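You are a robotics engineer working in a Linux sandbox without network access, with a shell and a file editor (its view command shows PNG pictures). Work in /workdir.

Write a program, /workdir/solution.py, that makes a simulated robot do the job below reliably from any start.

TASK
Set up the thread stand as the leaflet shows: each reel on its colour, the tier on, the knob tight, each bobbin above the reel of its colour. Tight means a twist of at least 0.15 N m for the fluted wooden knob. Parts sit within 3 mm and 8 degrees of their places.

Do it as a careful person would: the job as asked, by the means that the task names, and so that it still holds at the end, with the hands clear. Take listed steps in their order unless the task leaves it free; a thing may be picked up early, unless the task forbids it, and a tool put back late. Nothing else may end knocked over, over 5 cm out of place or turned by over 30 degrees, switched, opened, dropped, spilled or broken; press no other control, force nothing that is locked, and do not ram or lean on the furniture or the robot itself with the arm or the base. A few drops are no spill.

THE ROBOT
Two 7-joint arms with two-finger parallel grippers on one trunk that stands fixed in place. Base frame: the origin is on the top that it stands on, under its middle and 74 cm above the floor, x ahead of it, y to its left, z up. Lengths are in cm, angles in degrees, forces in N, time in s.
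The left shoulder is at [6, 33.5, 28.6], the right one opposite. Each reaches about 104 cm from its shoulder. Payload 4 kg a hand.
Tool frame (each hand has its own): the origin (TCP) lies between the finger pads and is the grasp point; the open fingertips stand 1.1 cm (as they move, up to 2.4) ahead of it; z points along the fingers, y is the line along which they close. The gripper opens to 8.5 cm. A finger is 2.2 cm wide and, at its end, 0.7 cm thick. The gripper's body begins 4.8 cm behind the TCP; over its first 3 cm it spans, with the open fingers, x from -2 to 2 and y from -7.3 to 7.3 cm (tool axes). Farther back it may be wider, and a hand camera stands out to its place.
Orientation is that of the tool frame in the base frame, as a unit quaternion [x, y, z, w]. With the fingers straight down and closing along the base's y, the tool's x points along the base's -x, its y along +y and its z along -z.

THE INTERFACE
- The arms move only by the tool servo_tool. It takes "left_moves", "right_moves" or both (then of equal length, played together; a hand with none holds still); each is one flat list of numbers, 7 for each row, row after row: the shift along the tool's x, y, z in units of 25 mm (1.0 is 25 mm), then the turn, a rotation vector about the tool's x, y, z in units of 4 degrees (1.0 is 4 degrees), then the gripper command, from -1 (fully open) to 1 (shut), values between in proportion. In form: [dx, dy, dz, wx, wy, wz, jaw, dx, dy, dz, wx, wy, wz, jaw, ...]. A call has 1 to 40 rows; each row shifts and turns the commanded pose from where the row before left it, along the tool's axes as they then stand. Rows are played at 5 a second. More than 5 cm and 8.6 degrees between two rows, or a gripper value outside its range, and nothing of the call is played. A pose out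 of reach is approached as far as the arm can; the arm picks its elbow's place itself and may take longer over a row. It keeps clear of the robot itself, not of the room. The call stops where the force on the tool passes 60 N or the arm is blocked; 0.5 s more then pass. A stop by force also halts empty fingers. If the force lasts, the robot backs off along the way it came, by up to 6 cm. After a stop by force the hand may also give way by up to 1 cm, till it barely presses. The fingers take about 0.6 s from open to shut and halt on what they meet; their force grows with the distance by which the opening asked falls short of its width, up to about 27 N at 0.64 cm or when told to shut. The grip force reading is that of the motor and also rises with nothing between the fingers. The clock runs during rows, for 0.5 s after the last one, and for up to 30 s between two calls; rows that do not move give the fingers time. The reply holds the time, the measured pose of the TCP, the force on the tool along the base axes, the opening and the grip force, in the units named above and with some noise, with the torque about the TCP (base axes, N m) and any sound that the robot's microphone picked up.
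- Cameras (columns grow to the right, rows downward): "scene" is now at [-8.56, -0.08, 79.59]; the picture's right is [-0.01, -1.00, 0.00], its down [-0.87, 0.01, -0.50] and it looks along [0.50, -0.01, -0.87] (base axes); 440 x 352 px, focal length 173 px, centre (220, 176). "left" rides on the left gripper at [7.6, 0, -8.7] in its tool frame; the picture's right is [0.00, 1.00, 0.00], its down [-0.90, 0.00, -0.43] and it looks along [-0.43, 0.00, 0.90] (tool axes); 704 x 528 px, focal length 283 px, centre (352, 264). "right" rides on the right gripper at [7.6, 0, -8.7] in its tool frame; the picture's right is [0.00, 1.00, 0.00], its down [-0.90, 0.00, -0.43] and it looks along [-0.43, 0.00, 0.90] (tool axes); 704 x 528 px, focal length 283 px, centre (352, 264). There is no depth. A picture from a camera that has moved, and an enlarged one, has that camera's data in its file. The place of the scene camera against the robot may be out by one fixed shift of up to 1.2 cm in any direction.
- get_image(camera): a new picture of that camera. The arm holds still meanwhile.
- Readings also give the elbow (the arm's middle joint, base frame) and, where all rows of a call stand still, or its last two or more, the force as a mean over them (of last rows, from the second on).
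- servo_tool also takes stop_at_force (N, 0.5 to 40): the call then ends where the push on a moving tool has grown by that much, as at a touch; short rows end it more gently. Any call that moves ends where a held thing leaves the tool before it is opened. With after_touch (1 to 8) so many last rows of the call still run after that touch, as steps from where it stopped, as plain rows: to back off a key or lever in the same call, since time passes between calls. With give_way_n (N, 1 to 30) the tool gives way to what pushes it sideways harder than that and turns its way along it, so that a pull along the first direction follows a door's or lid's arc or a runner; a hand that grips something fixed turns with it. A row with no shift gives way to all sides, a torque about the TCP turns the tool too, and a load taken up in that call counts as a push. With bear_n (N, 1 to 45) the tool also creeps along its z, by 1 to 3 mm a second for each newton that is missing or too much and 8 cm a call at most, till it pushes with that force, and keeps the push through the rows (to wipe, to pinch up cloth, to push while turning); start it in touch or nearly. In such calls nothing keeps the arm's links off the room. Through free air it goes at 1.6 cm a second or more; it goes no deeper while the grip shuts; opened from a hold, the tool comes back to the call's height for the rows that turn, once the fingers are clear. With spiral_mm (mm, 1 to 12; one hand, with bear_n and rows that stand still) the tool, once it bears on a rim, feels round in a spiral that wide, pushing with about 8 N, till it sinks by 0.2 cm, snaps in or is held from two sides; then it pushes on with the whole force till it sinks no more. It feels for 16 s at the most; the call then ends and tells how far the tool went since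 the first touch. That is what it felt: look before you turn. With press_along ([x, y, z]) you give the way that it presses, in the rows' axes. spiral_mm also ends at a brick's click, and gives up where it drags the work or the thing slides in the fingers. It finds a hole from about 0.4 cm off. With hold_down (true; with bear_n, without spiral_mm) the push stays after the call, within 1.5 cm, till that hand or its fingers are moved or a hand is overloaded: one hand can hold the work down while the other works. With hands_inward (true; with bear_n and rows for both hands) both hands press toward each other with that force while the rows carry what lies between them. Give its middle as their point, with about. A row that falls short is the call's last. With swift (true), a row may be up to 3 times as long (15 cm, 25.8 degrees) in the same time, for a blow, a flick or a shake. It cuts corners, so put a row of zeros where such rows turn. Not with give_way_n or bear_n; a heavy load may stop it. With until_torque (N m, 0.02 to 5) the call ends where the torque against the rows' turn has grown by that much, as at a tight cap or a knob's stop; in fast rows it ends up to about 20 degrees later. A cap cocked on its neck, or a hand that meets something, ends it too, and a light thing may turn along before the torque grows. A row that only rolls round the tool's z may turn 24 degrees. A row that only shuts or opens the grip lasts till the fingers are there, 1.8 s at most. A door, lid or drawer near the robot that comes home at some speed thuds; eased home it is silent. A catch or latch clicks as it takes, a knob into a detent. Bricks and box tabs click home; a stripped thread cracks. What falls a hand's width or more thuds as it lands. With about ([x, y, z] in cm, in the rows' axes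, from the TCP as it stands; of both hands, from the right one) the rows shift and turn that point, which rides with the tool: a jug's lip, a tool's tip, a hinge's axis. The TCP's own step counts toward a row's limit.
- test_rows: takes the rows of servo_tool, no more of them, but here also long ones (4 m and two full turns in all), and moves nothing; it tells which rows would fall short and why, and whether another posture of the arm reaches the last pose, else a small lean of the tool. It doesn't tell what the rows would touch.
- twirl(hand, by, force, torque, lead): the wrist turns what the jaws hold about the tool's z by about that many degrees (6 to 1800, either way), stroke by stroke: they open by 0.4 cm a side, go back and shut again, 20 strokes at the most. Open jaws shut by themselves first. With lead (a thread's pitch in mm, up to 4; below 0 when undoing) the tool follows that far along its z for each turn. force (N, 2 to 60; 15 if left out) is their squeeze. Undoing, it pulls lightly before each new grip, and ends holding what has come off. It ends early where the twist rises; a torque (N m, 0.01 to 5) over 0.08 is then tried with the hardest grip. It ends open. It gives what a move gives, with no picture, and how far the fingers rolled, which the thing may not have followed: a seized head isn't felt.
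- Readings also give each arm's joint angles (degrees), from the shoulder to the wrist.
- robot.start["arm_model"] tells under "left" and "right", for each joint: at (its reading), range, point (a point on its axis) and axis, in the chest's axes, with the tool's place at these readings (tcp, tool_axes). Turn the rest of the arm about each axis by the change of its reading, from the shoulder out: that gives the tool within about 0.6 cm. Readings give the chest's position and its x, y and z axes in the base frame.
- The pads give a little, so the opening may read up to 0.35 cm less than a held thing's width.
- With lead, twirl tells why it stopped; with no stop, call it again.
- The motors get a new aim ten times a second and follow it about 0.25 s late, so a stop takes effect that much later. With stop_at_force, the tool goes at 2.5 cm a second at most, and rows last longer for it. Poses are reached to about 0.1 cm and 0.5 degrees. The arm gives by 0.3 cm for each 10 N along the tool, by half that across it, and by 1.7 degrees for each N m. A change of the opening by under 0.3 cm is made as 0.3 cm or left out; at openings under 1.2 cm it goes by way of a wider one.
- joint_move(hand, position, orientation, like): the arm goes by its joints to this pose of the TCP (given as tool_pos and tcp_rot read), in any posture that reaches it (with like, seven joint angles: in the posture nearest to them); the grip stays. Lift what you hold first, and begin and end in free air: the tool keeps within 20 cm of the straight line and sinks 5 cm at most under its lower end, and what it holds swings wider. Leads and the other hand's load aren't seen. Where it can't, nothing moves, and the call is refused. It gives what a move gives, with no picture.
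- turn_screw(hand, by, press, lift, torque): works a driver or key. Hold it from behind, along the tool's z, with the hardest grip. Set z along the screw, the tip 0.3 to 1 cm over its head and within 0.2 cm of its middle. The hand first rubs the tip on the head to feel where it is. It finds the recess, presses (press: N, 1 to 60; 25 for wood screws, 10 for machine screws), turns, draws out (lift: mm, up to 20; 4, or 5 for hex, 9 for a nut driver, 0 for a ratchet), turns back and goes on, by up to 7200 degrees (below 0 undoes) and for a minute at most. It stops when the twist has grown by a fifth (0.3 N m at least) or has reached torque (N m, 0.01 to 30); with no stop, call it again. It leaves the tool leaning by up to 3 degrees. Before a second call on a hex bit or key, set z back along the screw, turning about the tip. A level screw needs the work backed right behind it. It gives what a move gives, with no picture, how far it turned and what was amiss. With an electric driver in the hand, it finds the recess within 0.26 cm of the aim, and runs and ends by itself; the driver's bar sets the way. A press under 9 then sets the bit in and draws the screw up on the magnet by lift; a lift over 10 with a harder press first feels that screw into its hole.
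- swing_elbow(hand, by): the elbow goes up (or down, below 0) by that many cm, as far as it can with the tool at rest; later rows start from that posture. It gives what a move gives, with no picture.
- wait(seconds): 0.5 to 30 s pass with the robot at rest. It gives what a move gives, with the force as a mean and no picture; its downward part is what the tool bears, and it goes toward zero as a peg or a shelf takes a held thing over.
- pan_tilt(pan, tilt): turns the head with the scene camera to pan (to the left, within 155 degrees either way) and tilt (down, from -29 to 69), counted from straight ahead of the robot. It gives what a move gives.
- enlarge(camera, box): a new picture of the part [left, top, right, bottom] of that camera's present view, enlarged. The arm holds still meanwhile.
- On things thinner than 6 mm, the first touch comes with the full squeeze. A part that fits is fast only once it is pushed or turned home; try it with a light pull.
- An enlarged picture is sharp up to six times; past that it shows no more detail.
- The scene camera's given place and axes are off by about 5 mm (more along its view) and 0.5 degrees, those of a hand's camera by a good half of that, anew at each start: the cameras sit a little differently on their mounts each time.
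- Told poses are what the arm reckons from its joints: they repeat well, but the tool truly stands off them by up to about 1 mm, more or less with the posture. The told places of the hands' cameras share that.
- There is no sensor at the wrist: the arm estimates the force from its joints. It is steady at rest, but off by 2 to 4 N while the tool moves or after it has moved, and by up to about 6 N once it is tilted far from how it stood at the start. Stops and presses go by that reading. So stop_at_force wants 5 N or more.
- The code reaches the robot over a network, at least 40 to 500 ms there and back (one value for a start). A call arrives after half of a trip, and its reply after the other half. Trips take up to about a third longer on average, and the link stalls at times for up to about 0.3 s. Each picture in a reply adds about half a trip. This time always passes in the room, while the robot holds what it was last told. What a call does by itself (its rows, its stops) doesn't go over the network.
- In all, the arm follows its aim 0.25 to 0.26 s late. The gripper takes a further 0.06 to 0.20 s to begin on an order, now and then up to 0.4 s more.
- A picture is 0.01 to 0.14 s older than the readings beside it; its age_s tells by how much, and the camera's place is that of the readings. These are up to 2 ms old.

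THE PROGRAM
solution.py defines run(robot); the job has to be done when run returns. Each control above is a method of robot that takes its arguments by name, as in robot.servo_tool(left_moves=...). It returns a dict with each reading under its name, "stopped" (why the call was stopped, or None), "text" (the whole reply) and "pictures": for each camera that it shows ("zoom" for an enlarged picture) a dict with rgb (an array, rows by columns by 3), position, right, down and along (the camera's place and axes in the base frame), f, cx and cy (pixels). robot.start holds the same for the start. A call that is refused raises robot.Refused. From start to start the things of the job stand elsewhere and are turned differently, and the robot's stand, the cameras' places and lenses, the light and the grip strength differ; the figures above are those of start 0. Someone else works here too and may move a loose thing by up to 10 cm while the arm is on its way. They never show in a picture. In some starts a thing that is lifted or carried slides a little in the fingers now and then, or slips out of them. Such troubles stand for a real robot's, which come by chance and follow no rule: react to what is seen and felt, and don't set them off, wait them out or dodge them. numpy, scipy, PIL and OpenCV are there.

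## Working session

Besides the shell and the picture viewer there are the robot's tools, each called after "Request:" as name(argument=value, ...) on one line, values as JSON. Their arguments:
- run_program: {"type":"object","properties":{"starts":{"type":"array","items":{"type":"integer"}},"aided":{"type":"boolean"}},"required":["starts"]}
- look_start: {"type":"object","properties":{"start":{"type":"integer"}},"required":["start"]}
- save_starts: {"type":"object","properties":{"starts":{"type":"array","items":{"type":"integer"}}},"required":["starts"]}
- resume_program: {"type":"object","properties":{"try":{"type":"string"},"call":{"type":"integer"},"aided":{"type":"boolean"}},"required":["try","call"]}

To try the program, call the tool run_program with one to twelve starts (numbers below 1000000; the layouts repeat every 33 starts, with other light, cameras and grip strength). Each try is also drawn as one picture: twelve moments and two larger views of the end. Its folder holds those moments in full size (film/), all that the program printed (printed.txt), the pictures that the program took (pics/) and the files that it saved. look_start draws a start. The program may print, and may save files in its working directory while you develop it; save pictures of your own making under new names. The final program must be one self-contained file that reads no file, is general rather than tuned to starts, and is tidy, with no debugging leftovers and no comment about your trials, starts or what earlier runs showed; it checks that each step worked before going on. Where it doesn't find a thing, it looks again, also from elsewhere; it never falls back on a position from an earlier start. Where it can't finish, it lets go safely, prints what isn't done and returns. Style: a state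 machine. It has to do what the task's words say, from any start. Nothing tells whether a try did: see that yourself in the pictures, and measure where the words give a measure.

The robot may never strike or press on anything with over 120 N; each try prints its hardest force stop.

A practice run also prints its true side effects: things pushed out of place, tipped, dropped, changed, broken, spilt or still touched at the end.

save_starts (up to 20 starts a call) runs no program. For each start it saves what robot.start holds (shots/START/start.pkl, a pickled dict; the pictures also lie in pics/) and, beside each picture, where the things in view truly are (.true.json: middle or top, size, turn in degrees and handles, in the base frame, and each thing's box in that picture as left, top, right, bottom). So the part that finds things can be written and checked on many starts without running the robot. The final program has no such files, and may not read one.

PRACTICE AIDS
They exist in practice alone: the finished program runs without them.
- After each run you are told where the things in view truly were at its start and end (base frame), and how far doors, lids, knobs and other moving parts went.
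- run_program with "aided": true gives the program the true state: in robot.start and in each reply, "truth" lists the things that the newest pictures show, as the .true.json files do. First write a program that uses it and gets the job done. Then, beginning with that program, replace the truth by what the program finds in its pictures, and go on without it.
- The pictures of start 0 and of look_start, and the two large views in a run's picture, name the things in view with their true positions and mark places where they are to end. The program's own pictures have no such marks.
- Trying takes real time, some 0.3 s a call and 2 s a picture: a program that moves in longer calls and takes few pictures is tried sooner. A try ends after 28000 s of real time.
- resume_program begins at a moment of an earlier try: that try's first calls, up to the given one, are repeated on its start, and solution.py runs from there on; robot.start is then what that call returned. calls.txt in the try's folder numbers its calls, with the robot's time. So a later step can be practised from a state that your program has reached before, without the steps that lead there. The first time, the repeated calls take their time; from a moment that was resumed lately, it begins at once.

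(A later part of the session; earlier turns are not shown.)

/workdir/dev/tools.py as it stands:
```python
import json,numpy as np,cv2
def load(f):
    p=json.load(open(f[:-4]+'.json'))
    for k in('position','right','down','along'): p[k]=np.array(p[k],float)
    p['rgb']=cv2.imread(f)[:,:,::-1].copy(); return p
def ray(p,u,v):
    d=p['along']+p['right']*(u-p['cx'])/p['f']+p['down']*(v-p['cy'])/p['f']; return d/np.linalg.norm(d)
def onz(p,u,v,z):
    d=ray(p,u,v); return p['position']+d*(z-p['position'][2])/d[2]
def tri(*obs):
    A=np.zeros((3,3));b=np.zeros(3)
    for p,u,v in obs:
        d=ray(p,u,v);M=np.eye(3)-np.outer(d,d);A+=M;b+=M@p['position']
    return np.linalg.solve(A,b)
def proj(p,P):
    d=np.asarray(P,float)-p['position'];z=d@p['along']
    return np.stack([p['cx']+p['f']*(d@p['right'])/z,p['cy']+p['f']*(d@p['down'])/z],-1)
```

View /workdir/v/a.png

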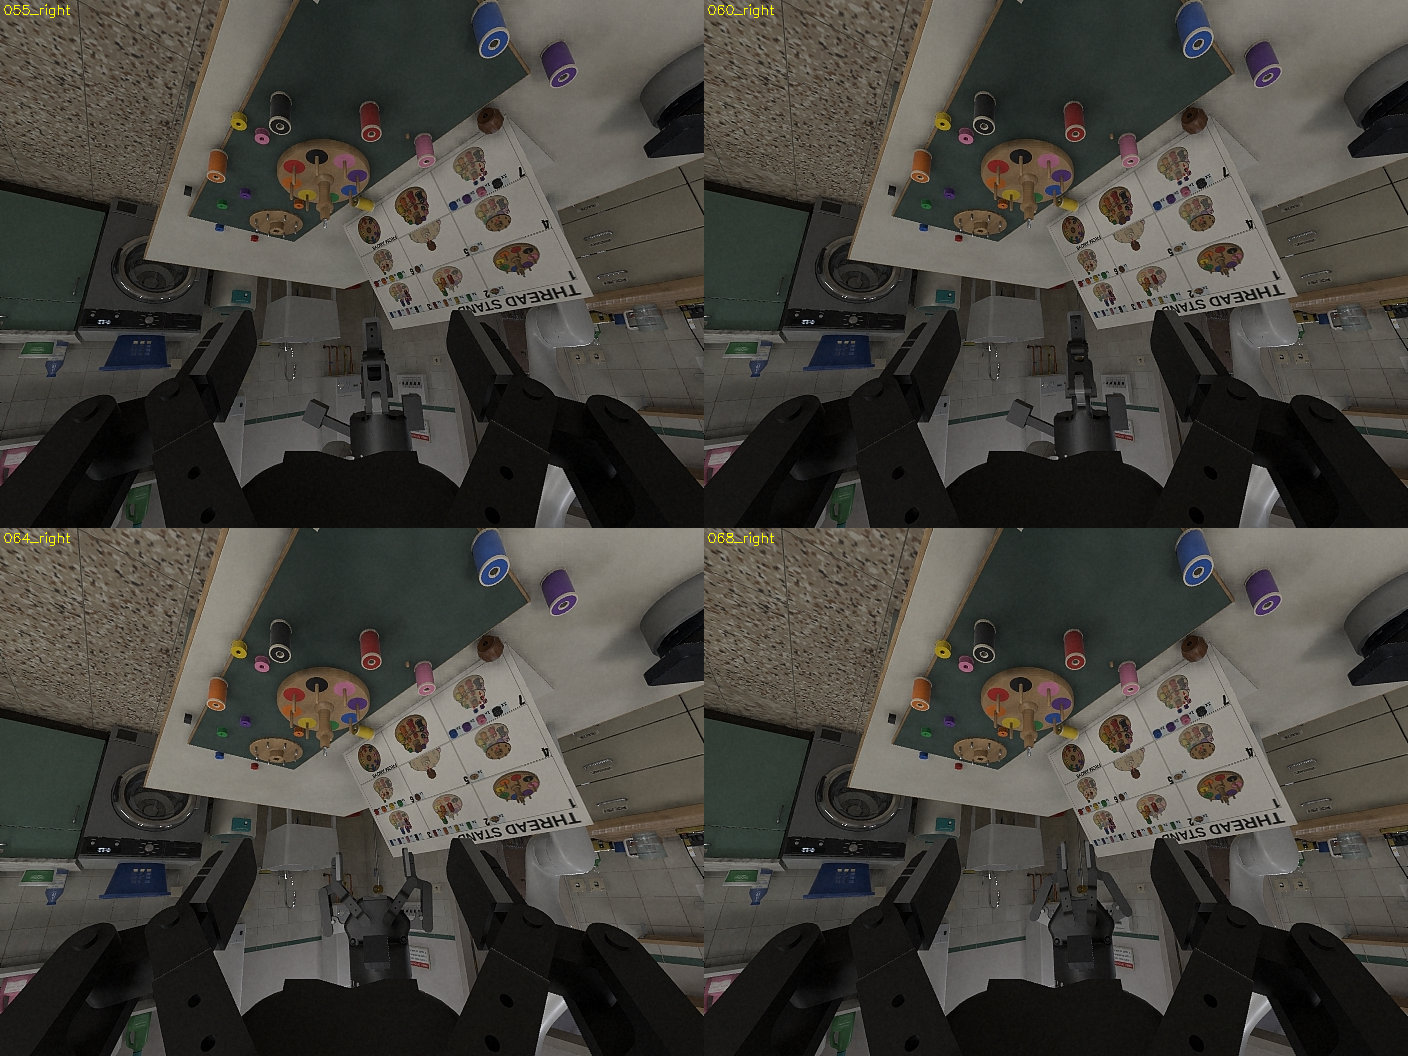

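```bash
cd /workdir; cat > /tmp/a.py <<'E'
import sys,pickle,json; sys.path.insert(0,'dev')
from tools import *
np.set_printoptions(precision=2,suppress=True,linewidth=200)
def ortho(p,xs,ys,z):
    X,Y=np.meshgrid(xs,ys); uv=proj(p,np.stack([X,Y,X*0+z],-1)).astype(np.float32)-0.5
    return cv2.remap(p['rgb'],uv[...,0],uv[...,1],cv2.INTER_LINEAR)
xs=np.arange(-10,130,1.);ys=np.arange(-90,90,1.)
out=[];M={}
for s in range(33):
    d=pickle.load(open(f'shots/{s}/start.pkl','rb'));p=d['pictures']['scene']
    o=ortho(p,xs,ys,1.1).astype(np.float32)
    L=np.log(o+4); g=L[...,1]-L[...,0]; v=L.mean(2)
    best=None
    X,Y=np.meshgrid(np.arange(-40,41.),np.arange(-40,41.))
    for a in range(0,180,2):
        c,sn=np.cos(np.radians(a)),np.sin(np.radians(a))
        dd=np.maximum(abs(X*c+Y*sn)-31.15,abs(-X*sn+Y*c)-13.4)
        ins=np.clip(0.5-dd,0,1)*(dd>-4);ring=np.clip(dd+0.5,0,1)*(dd<4)
        k=(ins/ins.sum()-ring/ring.sum()).astype(np.float32)
        sc=cv2.filter2D(3*np.clip(g,-.1,.3)-np.maximum(v,3.3),-1,k)
        i=np.unravel_index(sc.argmax(),sc.shape)
        if best is None or sc[i]>best[0]: best=(sc[i],xs[i[1]],ys[i[0]],a)
    _,x,y,a=best;c,sn=np.cos(np.radians(a)),np.sin(np.radians(a))
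    T={}
    for cc in ['scene','left','right']:
        for t in json.load(open(f'shots/{s}/pics/000_{cc}.true.json'))['things']: T[t['name']]=t
    b=np.array(T['thread stand base']['centre'][:2])-[x,y]
    X,Y=np.meshgrid(xs-x,ys-y);dd=np.maximum(abs(X*c+Y*sn)-31.15,abs(-X*sn+Y*c)-13.4)
    uv=np.array([[ (t['centre'][0]-x)*c+(t['centre'][1]-y)*sn, -(t['centre'][0]-x)*sn+(t['centre'][1]-y)*c] for t in T.values()])
    print(s,np.array(best),'base',np.array([b@[c,sn],b@[-sn,c]]),'mat',np.median(o[dd<-1],0),'table',np.median(o[(dd>1)&(dd<5)],0),uv.min(0),uv.max(0))
    M[s]=(x,y,a)
json.dump(M,open('dev/mats.json','w'))
E
python3 /tmp/a.py
```

```text
0 [ 0.94 53.    9.   44.  ] base [0.18 1.91] mat [58. 64. 59.] table [153.  146.  135.5] [-33.66 -14.38] [35.31 14.85]
1 [ 0.96 51.    4.   90.  ] base [-0.   1.8] mat [55. 61. 55.] table [148. 140. 128.] [-35.  -17.8] [38.5 16. ]
2 [ 0.95 52.   -7.   90.  ] base [1.  2.8] mat [59. 65. 55.] table [155. 147. 128.] [-33.3 -14.5] [39.9 16.2]
3 [ 0.94 51.   10.   90.  ] base [-2.  -0.9] mat [57. 62. 55.] table [146. 136. 125.] [-36.6 -16.2] [38.3 15. ]
4 [ 0.92 51.   24.   90.  ] base [-0.   1.8] mat [68. 78. 69.] table [175. 171. 155.] [-28.3 -13.2] [38.2 15.3]
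5 [ 0.87 54.    9.   46.  ] base [-2.48  3.86] mat [60. 68. 65.] table [157. 152. 148.] [-37.17 -17.01] [36.97 13.07]
6 [ 0.93 54.    7.   44.  ] base [0.85 4.05] mat [62. 70. 60.] table [166.  157.5 137. ] [-33.5  -15.44] [35.21 17.59]
7 [ 0.98 50.   -6.   90.  ] base [-0.   0.8] mat [50. 58. 53.] table [140. 137. 128.] [-29.2 -19.5] [40.  15.7]
8 [ 0.87 51.    8.   90.  ] base [1.  1.8] mat [66. 72. 68.] table [172. 161. 151.] [-31.3 -18.9] [38.8 16.8]
9 [ 1.02 52.    4.   92.  ] base [0.1 2.8] mat [57. 68. 69.] table [153.  153.  157.5] [-34.07 -12.87] [39.99 14.03]
10 [ 0.88 53.   -5.   90.  ] base [-1.   3.8] mat [63. 68. 63.] table [166. 155. 143.] [-32.4 -14.9] [34.9 16.7]
11 [ 0.93 47.    1.   44.  ] base [0.01 3.32] mat [66. 75. 68.] table [166. 159. 145.] [-36.81 -16.62] [40.14 12.1 ]
12 [ 0.99 52.   14.   90.  ] base [-0.   2.8] mat [45. 54. 51.] table [123. 123. 116.] [-34.  -13.7] [37.9 15.3]
13 [ 0.86 51.    4.   90.  ] base [-2.4  2.2] mat [52. 60. 62.] table [142. 139. 142.] [-33.  -13.9] [35.3 15.1]
14 [ 0.9 51.  14.  92. ] base [-0.55  1.42] mat [55. 54. 47.] table [146. 127. 114.] [-29.31 -16.06] [38.54  9.57]
15 [ 0.84 53.    9.   46.  ] base [0.25 1.91] mat [55. 59. 54.] table [146. 136. 125.] [-29.85 -12.79] [32.94  7.73]
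16 [ 0.91 52.    9.   90.  ] base [-0.   2.8] mat [78. 86. 78.] table [195. 182. 165.] [-28.1 -16.7] [34.1 15.9]
17 [  0.98  48.    -4.   134.  ] base [0.74 1.92] mat [65. 71. 67.] table [173. 163. 154.] [-32.87 -16.52] [35.73 15.15]
18 [  0.86  66.   -21.     2.  ] base [-2.    2.97] mat [64. 73. 71.] table [161. 158. 155.] [-34.81 -18.01] [38.16 15.53]
19 [ 0.92 52.   15.   90.  ] base [-1.   2.8] mat [61. 70. 65.] table [161. 156. 147.] [-36.6 -15.5] [35.6 15.1]
20 [ 0.87 50.    9.   90.  ] base [-0.   0.8] mat [45. 50. 45.] table [121. 116. 104.] [-34. -13.] [40.4 13.2]
21 [ 1.08 48.   10.   90.  ] base [-1.   3.8] mat [54. 63. 63.] table [146. 143. 144.] [-35.3 -14. ] [38.7 16.4]
22 [ 0.98 47.    2.   46.  ] base [-2.46 -2.93] mat [57. 63. 57.] table [151. 141. 129.] [-35.17 -17.88] [32.87 16.64]
23 [ 0.97 52.   -5.   90.  ] base [-1.   2.8] mat [62. 70. 68.] table [167. 160. 154.] [-36.2 -16.9] [29.1  8.7]
24 [ 1.04 52.    5.   90.  ] base [-1.   2.8] mat [57. 68. 66.] table [153. 154. 152.] [-33.5 -14.5] [38.7 15.9]
25 [ 0.86 53.    9.   46.  ] base [0.25 1.91] mat [54. 56. 49.] table [146. 130. 115.] [-33.79 -15.58] [39.3  12.12]
26 [  0.97 -10.    40.    90.  ] base [-46.  -59.2] mat [0. 0. 0.] table [123. 121. 122.] [-81.2 -78.1] [-14.2 -49.9]
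27 [  0.9  65.  -23.    0. ] base [-1.   3.8] mat [69. 76. 73.] table [180. 174. 167.] [-33.4 -14.4] [36.1 13.5]
28 [ 0.98 51.   -5.   90.  ] base [-1.   1.8] mat [63. 69. 67.] table [170. 161. 155.] [-34.7 -17.5] [33.6 16.1]
29 [ 0.97 52.    3.   92.  ] base [-1.35  4.25] mat [52. 59. 57.] table [137. 133. 130.] [-34.76 -17.44] [38.01 12.93]
30 [ 0.86 53.   14.   90.  ] base [-0.   3.8] mat [63. 71. 67.] table [155. 149. 141.] [-34.8 -14.6] [29.4 13. ]
31 [ 0.96 54.    9.   46.  ] base [-0.45  2.62] mat [55. 60. 54.] table [146. 138. 124.] [-35.54 -14.3 ] [38.84 11.12]
32 [ 0.9 46.   9.  90. ] base [0.8 3.1] mat [74. 79. 71.] table [187. 173. 159.] [-32.1 -15.7] [30.7 12.4]
```

```bash
cd /workdir; mkdir -p src; cat > dev/collect1.py <<'E'
import numpy as np, cv2, pickle
from scipy.spatial.transform import Rotation as Rot
def frame(h,t):
    h,t=np.radians([h,t]);x=np.array([np.cos(h),np.sin(h),0]);z=np.array([0,0,-1.]);y=np.cross(z,x)
    return np.array([x*np.cos(t)-z*np.sin(t),y,z*np.cos(t)+x*np.sin(t)]).T
def wrap(a): return (a+180)%360-180
SH={'left':np.array([6,33.5,28.6]),'right':np.array([6,-33.5,28.6])}
def az(h,p): return np.degrees(np.arctan2(p[1]-SH[h][1],p[0]-SH[h][0]))
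def proj(pic,P):
    d=np.asarray(P,float)-pic['position']; z=d@pic['along']
    return np.stack([pic['cx']+pic['f']*(d@pic['right'])/z, pic['cy']+pic['f']*(d@pic['down'])/z, z],-1)
class B:
    def __init__(s,robot): s.robot=robot; s.r=robot.start; s.jaw={'left':-1,'right':-1}
    def state(s,h):
        p=np.array(s.r[h+'_tool_pos']);R=Rot.from_quat(s.r[h+'_tcp_rot']).as_matrix()
        hd=np.degrees(np.arctan2(R[0,1],-R[1,1]));a=az(h,p)
        return p,R,a+wrap(hd-a),np.degrees(np.arctan2(R[2,0],-R[2,2]))
    def go(s,h,p1,hd,t,jaw=None):
        if jaw is not None: s.jaw[h]=jaw
        p,R,h0,t0=s.state(h);p1=np.array(p1,float);a=az(h,p1);hd=a+wrap(hd-a)
        n=int(max(1,np.ceil(np.linalg.norm(p1-p)/3.5),np.ceil(np.hypot(hd-h0,t-t0)/7.5)));rows=[];p0=p.copy()
        for i in range(1,n+1):
            f=i/n;pn=p0+(p1-p0)*f;Rn=frame(h0+(hd-h0)*f,t0+(t-t0)*f)
            rows.append(list(R.T@(pn-p)/2.5)+list(np.degrees(Rot.from_matrix(R.T@Rn).as_rotvec())/4)+[s.jaw[h]]);p,R=pn,Rn
        rows.append([0]*6+[s.jaw[h]])
        for i in range(0,len(rows),40):
            s.r=s.robot.servo_tool(**{h+'_moves':[float(x) for r in rows[i:i+40] for x in r]})
        p,R,h0,t0=s.state(h)
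        print('go',h,np.round(p1,1),round(hd),t,'err',np.round(p-p1,2),round(h0-hd,1),round(t0-t,1),s.r['stopped'],s.r[h+'_joint angles'],s.r[h+'_elbow'])
    def home(s,h):
        sg=1 if h=='left' else -1
        p,R,h0,t0=s.state(h)
        rows=[0,0,-min(42-p[2],4.5)/2.5,0,0,0,-1]
        n=int(np.ceil((42-p[2])/4));rows=[0,0,-(42-p[2])/n/2.5,0,0,0,-1]*n
        s.r=s.robot.servo_tool(**{h+'_moves':[float(x) for x in rows]})
        try:
            s.r=s.robot.joint_move(hand=h,position=[42,sg*48,40],orientation=[float(x) for x in Rot.from_matrix(frame(sg*22,0)).as_quat()],like=[-22,10,0,80,0,90,0])
        except s.robot.Refused as e: print('refused',e)
        print('home',h,s.r['time_s'],s.r[h+'_tool_pos'],s.r[h+'_joint angles'],s.r['stopped'])
def find_mat(p):
    xs=np.arange(-10,130,1.);ys=np.arange(-90,90,1.)
    X,Y=np.meshgrid(xs,ys); uv=proj(p,np.stack([X,Y,X*0+1.1],-1)).astype(np.float32)-0.5
    o=cv2.remap(p['rgb'],uv[...,0],uv[...,1],cv2.INTER_LINEAR,borderValue=(110,100,90)).astype(np.float32)
    L=np.log(o+4); g=L[...,1]-L[...,0]; v=L.mean(2);best=None
    X,Y=np.meshgrid(np.arange(-40,41.),np.arange(-40,41.))
    for a in range(0,180,2):
        c,sn=np.cos(np.radians(a)),np.sin(np.radians(a))
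        dd=np.maximum(abs(X*c+Y*sn)-31.15,abs(-X*sn+Y*c)-13.4)
        ins=np.clip(0.5-dd,0,1)*(dd>-4);ring=np.clip(dd+0.5,0,1)*(dd<4)
        sc=cv2.filter2D(3*np.clip(g,-.1,.3)-np.maximum(v,3.8),-1,(ins/ins.sum()-ring/ring.sum()).astype(np.float32))
        i=np.unravel_index(sc.argmax(),sc.shape)
        if best is None or sc[i]>best[0]: best=(sc[i],xs[i[1]],ys[i[0]],a)
    return best
def zoom(robot,h,P,rad,pic=None):
    pic=pic or robot.get_image(camera=h)['pictures'][h]
    u,v,z=proj(pic,P); w=min(264,max(rad*pic['f']/z,44))
    u=np.clip(u,w*4/3,704-w*4/3);v=np.clip(v,w,528-w)
    robot.enlarge(camera=h,box=[int(round(x)) for x in [u-w*4/3,v-w,u+w*4/3,v+w]])
    return pic
E
cp dev/collect1.py solution.py; cat >> solution.py <<'E'
def run(robot):
    b=B(robot)
    b.home('left');b.home('right')
    b.go('left',[55,12,30],0,0)
    b.go('right',[55,-22,34],90,60)
    for hd in (0,-90):
        for j in (-1,0.1,0.4):
            b.go('left',[55,12,30],hd,0,j)
            zoom(robot,'right',[55,12,37],12)
            print(b.r['left_tool_pos'],b.r['left_gripper_width'])
    b.go('right',[55,-22,46],90,70)
    robot.get_image(camera='right')
    b.go('left',[55,12,30],0,0,j)
    robot.get_image(camera='right')
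E
```

```text
(no output)
```

Request:
run_program(starts=[24])

```text
start 24: the program ran to its end; ended at 42 s after 28 calls; force stops 0; side effects: none; picture: runs/007_start24/film.png
truly, at the start (base frame, cm): thread stand base middle [49.2, 4.0, 6.8], turned 90.0 degrees; bobbin tier middle [46.4, 24.5, 2.4], turned 90.0 degrees; red cotton reel middle [48.3, -10.0, 3.3], turned -2.0 degrees; red wound bobbin middle [65.2, 34.3, 1.7], turned -119.0 degrees; orange cotton reel middle [63.7, -11.7, 3.3], turned -1.0 degrees; orange wound bobbin middle [40.7, 15.7, 1.7], turned 154.0 degrees; yellow cotton reel middle [57.5, -9.0, 3.3], turned -109.0 degrees; yellow wound bobbin middle [66.5, 11.0, 1.1], turned -91.0 degrees; green cotton reel middle [65.2, -28.5, 2.2], turned 53.0 degrees; green wound bobbin middle [60.6, 11.4, 1.7], turned 61.0 degrees; blue cotton reel middle [49.6, -23.3, 3.3], turned 168.0 degrees; blue wound bobbin middle [53.7, 43.7, 0.6], turned 115.0 degrees; purple cotton reel middle [36.1, -22.9, 2.2], turned -3.0 degrees; purple wound bobbin middle [63.1, 24.8, 1.7], turned 106.0 degrees; pink cotton reel middle [44.2, -16.9, 3.3], turned 169.0 degrees; pink wound bobbin middle [59.1, 19.3, 1.7], turned -44.0 degrees
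truly, at the end (base frame, cm): thread stand base middle [49.2, 4.0, 6.8], turned 90.0 degrees; bobbin tier middle [46.4, 24.5, 2.4], turned 90.0 degrees; red cotton reel middle [48.3, -10.0, 3.3], turned -2.0 degrees; red wound bobbin middle [65.2, 34.3, 1.7], turned -119.0 degrees; orange cotton reel middle [63.7, -11.7, 3.3], turned -1.0 degrees; orange wound bobbin middle [40.7, 15.7, 1.7], turned 154.0 degrees; yellow cotton reel middle [57.5, -9.0, 3.3], turned -109.0 degrees; yellow wound bobbin middle [66.5, 11.0, 1.1], turned -91.0 degrees; green cotton reel middle [65.2, -28.5, 2.2], turned 53.0 degrees; green wound bobbin middle [60.6, 11.4, 1.7], turned 61.0 degrees; blue cotton reel middle [49.6, -23.3, 3.3], turned 168.0 degrees; blue wound bobbin middle [53.7, 43.7, 0.6], turned 115.0 degrees; purple cotton reel middle [36.1, -22.9, 2.2], turned -3.0 degrees; purple wound bobbin middle [63.1, 24.8, 1.7], turned 106.0 degrees; pink cotton reel middle [44.2, -16.9, 3.3], turned 169.0 degrees; pink wound bobbin middle [59.1, 19.3, 1.7], turned -44.0 degrees
home left 9.0 [41.99, 48.01, 40.03] [-21.6, 10.3, 1.5, 77.8, -0.2, 91.8, 0.9] None
home right 17.2 [41.97, -48.01, 40.03] [-20.1, 10.3, 3.3, 77.8, -0.5, 91.9, 1.4] None
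go left [55. 12. 30.] 0 0 err [-0.15 -0.07 -0.02] -0.1 0.0 None [16.6, 32.2, -12.3, 64.7, 6.5, 83.7, -27.7] [27.51, 27.2, 64.3]
go right [ 55. -22.  34.] 90 60 err [0.01 0.06 0.05] 0.2 0.2 None [-25.8, 34.8, -13.0, 82.4, -50.2, 86.3, 118.4] [27.31, -43.92, 63.18]
go left [55. 12. 30.] 0 0 err [ 0.05  0.01 -0.05] 0.0 0.0 None [16.5, 32.4, -12.3, 64.4, 6.5, 83.8, -27.6] [27.6, 27.18, 64.21]
[55.05, 12.01, 29.95] 8.52
go left [55. 12. 30.] 0 0 err [ 0.07 -0.04  0.04] 0.0 0.1 None [16.8, 32.5, -12.2, 64.1, 6.8, 84.1, -27.8] [27.69, 26.99, 64.2]
[55.07, 11.96, 30.04] 3.88
go left [55. 12. 30.] 0 0 err [-0.08  0.03  0.03] 0.0 0.1 None [16.7, 32.3, -12.2, 64.4, 6.7, 84.0, -27.8] [27.61, 27.12, 64.19]
[54.92, 12.03, 30.03] 2.56
go left [55. 12. 30.] -90 0 err [ 0.1  -0.02  0.01] -0.4 0.2 None [6.1, 35.6, -33.6, 63.6, 18.6, 85.8, 54.5] [30.09, 31.11, 63.0]
[55.1, 11.98, 30.01] 8.52
go left [55. 12. 30.] -90 0 err [-0.02  0.   -0.02] 0.2 -0.2 None [6.6, 35.5, -33.3, 63.6, 18.7, 86.0, 53.7] [30.1, 30.92, 63.01]
[54.98, 12.0, 29.98] 3.84
go left [55. 12. 30.] -90 0 err [-0.02  0.   -0.03] 0.2 -0.2 None [6.6, 35.5, -33.3, 63.6, 18.7, 86.0, 53.7] [30.1, 30.92, 63.01]
[54.98, 12.0, 29.97] 2.56
go right [ 55. -22.  46.] 90 70 err [0.   0.07 0.02] -0.1 -0.2 None [-29.7, 32.2, -16.5, 73.1, -58.0, 97.1, 108.1] [25.11, -44.51, 64.31]
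go left [55. 12. 30.] 0 0 err [-0.04 -0.02  0.02] -0.0 0.1 None [16.3, 32.1, -12.3, 64.8, 6.1, 83.5, -27.5] [27.51, 27.3, 64.3]
```

```bash
cd /workdir; cat > /tmp/a.py <<'E'
import sys,glob; sys.path.insert(0,'dev')
from tools import *
fs=sorted(glob.glob('runs/007_start24/pics/*_zoom.png'))
out=[]
for f in [fs[0],fs[2],fs[3],fs[5]]:
    p=load(f)
    xs=np.arange(-11,11,1/25);zs=np.arange(19,-4,-1/25)
    X,Z=np.meshgrid(xs,zs);uv=proj(p,np.stack([55+X,12+0*X,30+Z],-1)).astype(np.float32)-.5
    o=cv2.remap(p['rgb'],uv[...,0],uv[...,1],cv2.INTER_LINEAR)[:,:,::-1].copy()
    o=(255*(o/255.)**0.55).astype(np.uint8)
    for x in range(-10,11,2):
        u=int((x+11)*25);cv2.line(o,(u,0),(u,o.shape[0]),(0,255,255),1);cv2.putText(o,str(x),(u+2,12),0,.4,(0,0,255))
    for z in range(-2,19,2):
        v=int((19-z)*25);cv2.line(o,(0,v),(o.shape[1],v),(0,255,255),1);cv2.putText(o,str(z),(2,v-2),0,.4,(0,0,255))
    out.append(o)
cv2.imwrite('v/a.png',np.vstack([np.hstack(out[:2]),np.hstack(out[2:])]))
E
python3 /tmp/a.py
```

```text
(no output)
```

View /workdir/v/a.png

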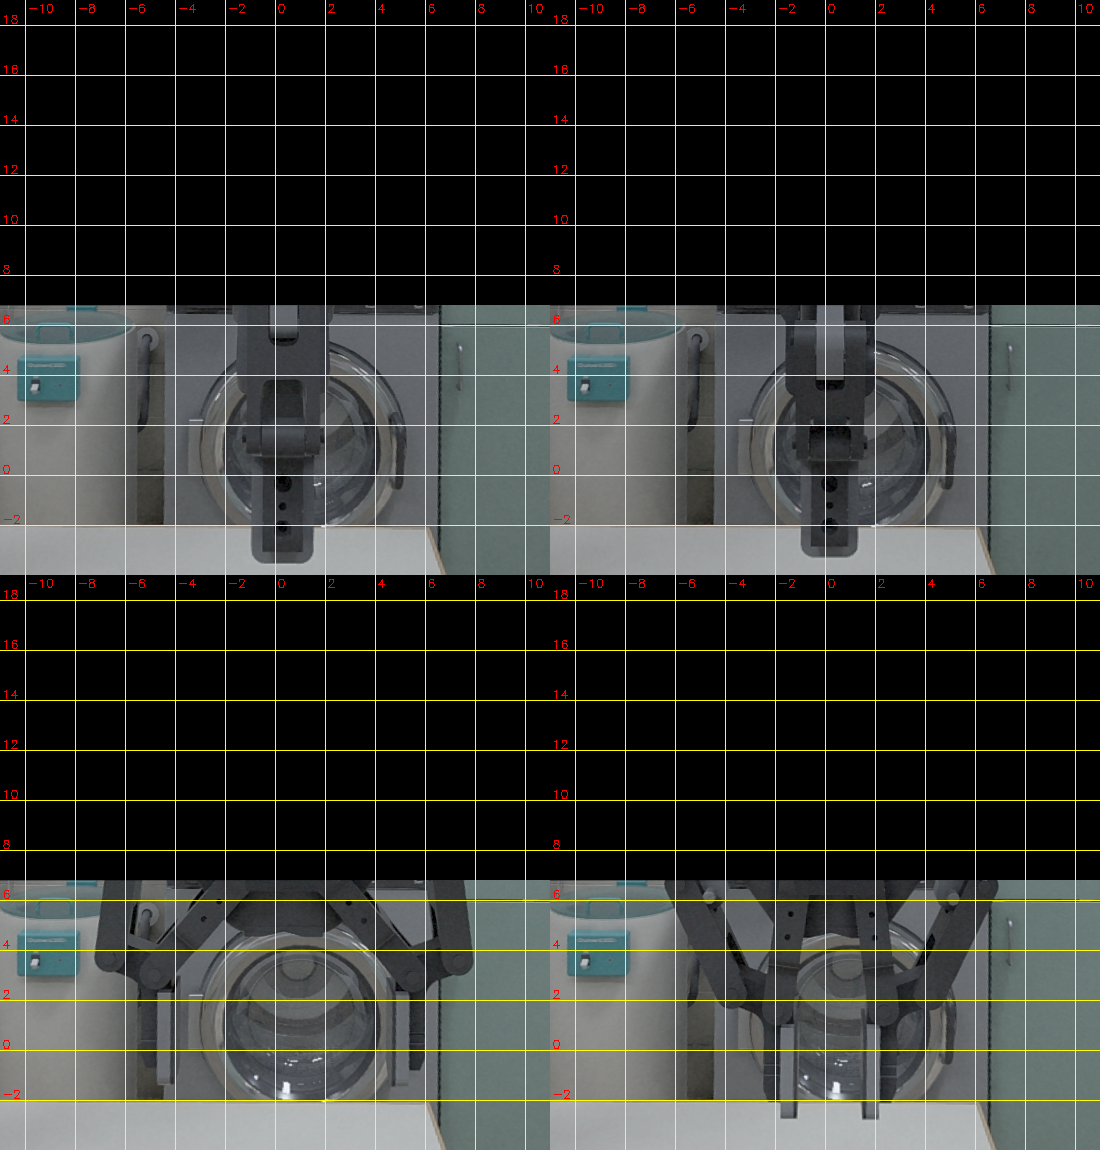

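```bash
cd /workdir; cat > /tmp/a.py <<'E'
import sys,glob; sys.path.insert(0,'dev')
from tools import *
fs=sorted(glob.glob('runs/007_start24/pics/*_right.png'))
out=[]
for f in fs[-2:]:
    p=load(f)
    xs=np.arange(-12,12,1/22);zs=np.arange(28,-4,-1/22)
    X,Z=np.meshgrid(xs,zs);uv=proj(p,np.stack([55+X,12+0*X,30+Z],-1)).astype(np.float32)-.5
    o=cv2.remap(p['rgb'],uv[...,0],uv[...,1],cv2.INTER_CUBIC)[:,:,::-1].copy()
    o=(255*(o/255.)**0.55).astype(np.uint8)
    for x in range(-10,11,2):
        u=int((x+12)*22);cv2.line(o,(u,0),(u,o.shape[0]),(0,255,255),1);cv2.putText(o,str(x),(u+2,12),0,.4,(0,0,255))
    for z in range(-2,28,2):
        v=int((28-z)*22);cv2.line(o,(0,v),(o.shape[1],v),(0,255,255),1);cv2.putText(o,str(z),(2,v-2),0,.4,(0,0,255))
    out.append(o)
cv2.imwrite('v/a.png',np.hstack(out))
E
python3 /tmp/a.py
```

```text
(no output)
```

View /workdir/v/a.png

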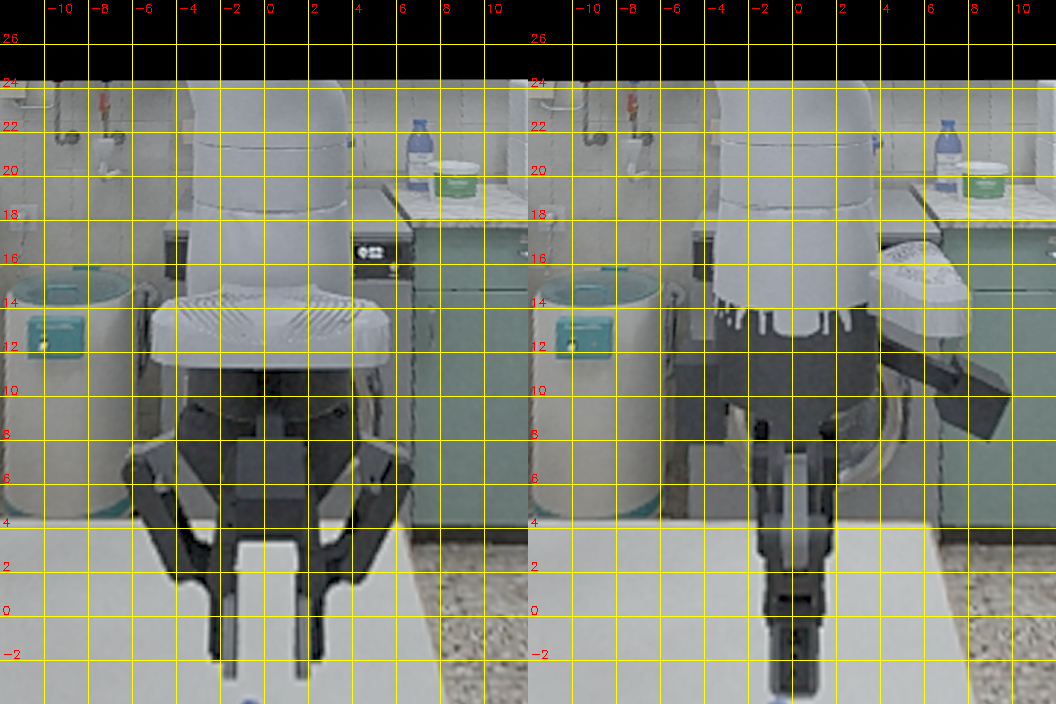

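```bash
cd /workdir; cp dev/collect1.py solution.py; cat >> solution.py <<'E'
def run(robot):
    b=B(robot)
    b.home('left');b.home('right')
    sc=robot.get_image(camera='scene')['pictures']['scene']
    _,x,y,a=find_mat(sc);print('mat',x,y,a)
    u=np.array([np.cos(np.radians(a)),np.sin(np.radians(a)),0]);c=np.array([x,y,0])
    pts=[c+u*k for k in(-33,-11,11,33)]
    last=None
    for P in pts:
        h=min(SH,key=lambda h:np.linalg.norm((P-SH[h])[:2]))
        if last and last!=h:
            sg=1 if last=='left' else -1
            b.go(last,[42,sg*48,40],sg*22,0)
        last=h
        hd=az(h,P)
        for t in (8,15,22,30,38,45):
            R=frame(hd,t);d=R@[-np.sin(np.radians(8)),0,np.cos(np.radians(8))]
            C=P+d*(42/d[2]);p=C-R@[7.6,0,-8.7];w=p-31*R[:,2]
            if np.linalg.norm(w-SH[h])<68: break
        b.go(h,p,hd,t)
        zoom(robot,h,P,19.5)
E
```

```text
(no output)
```

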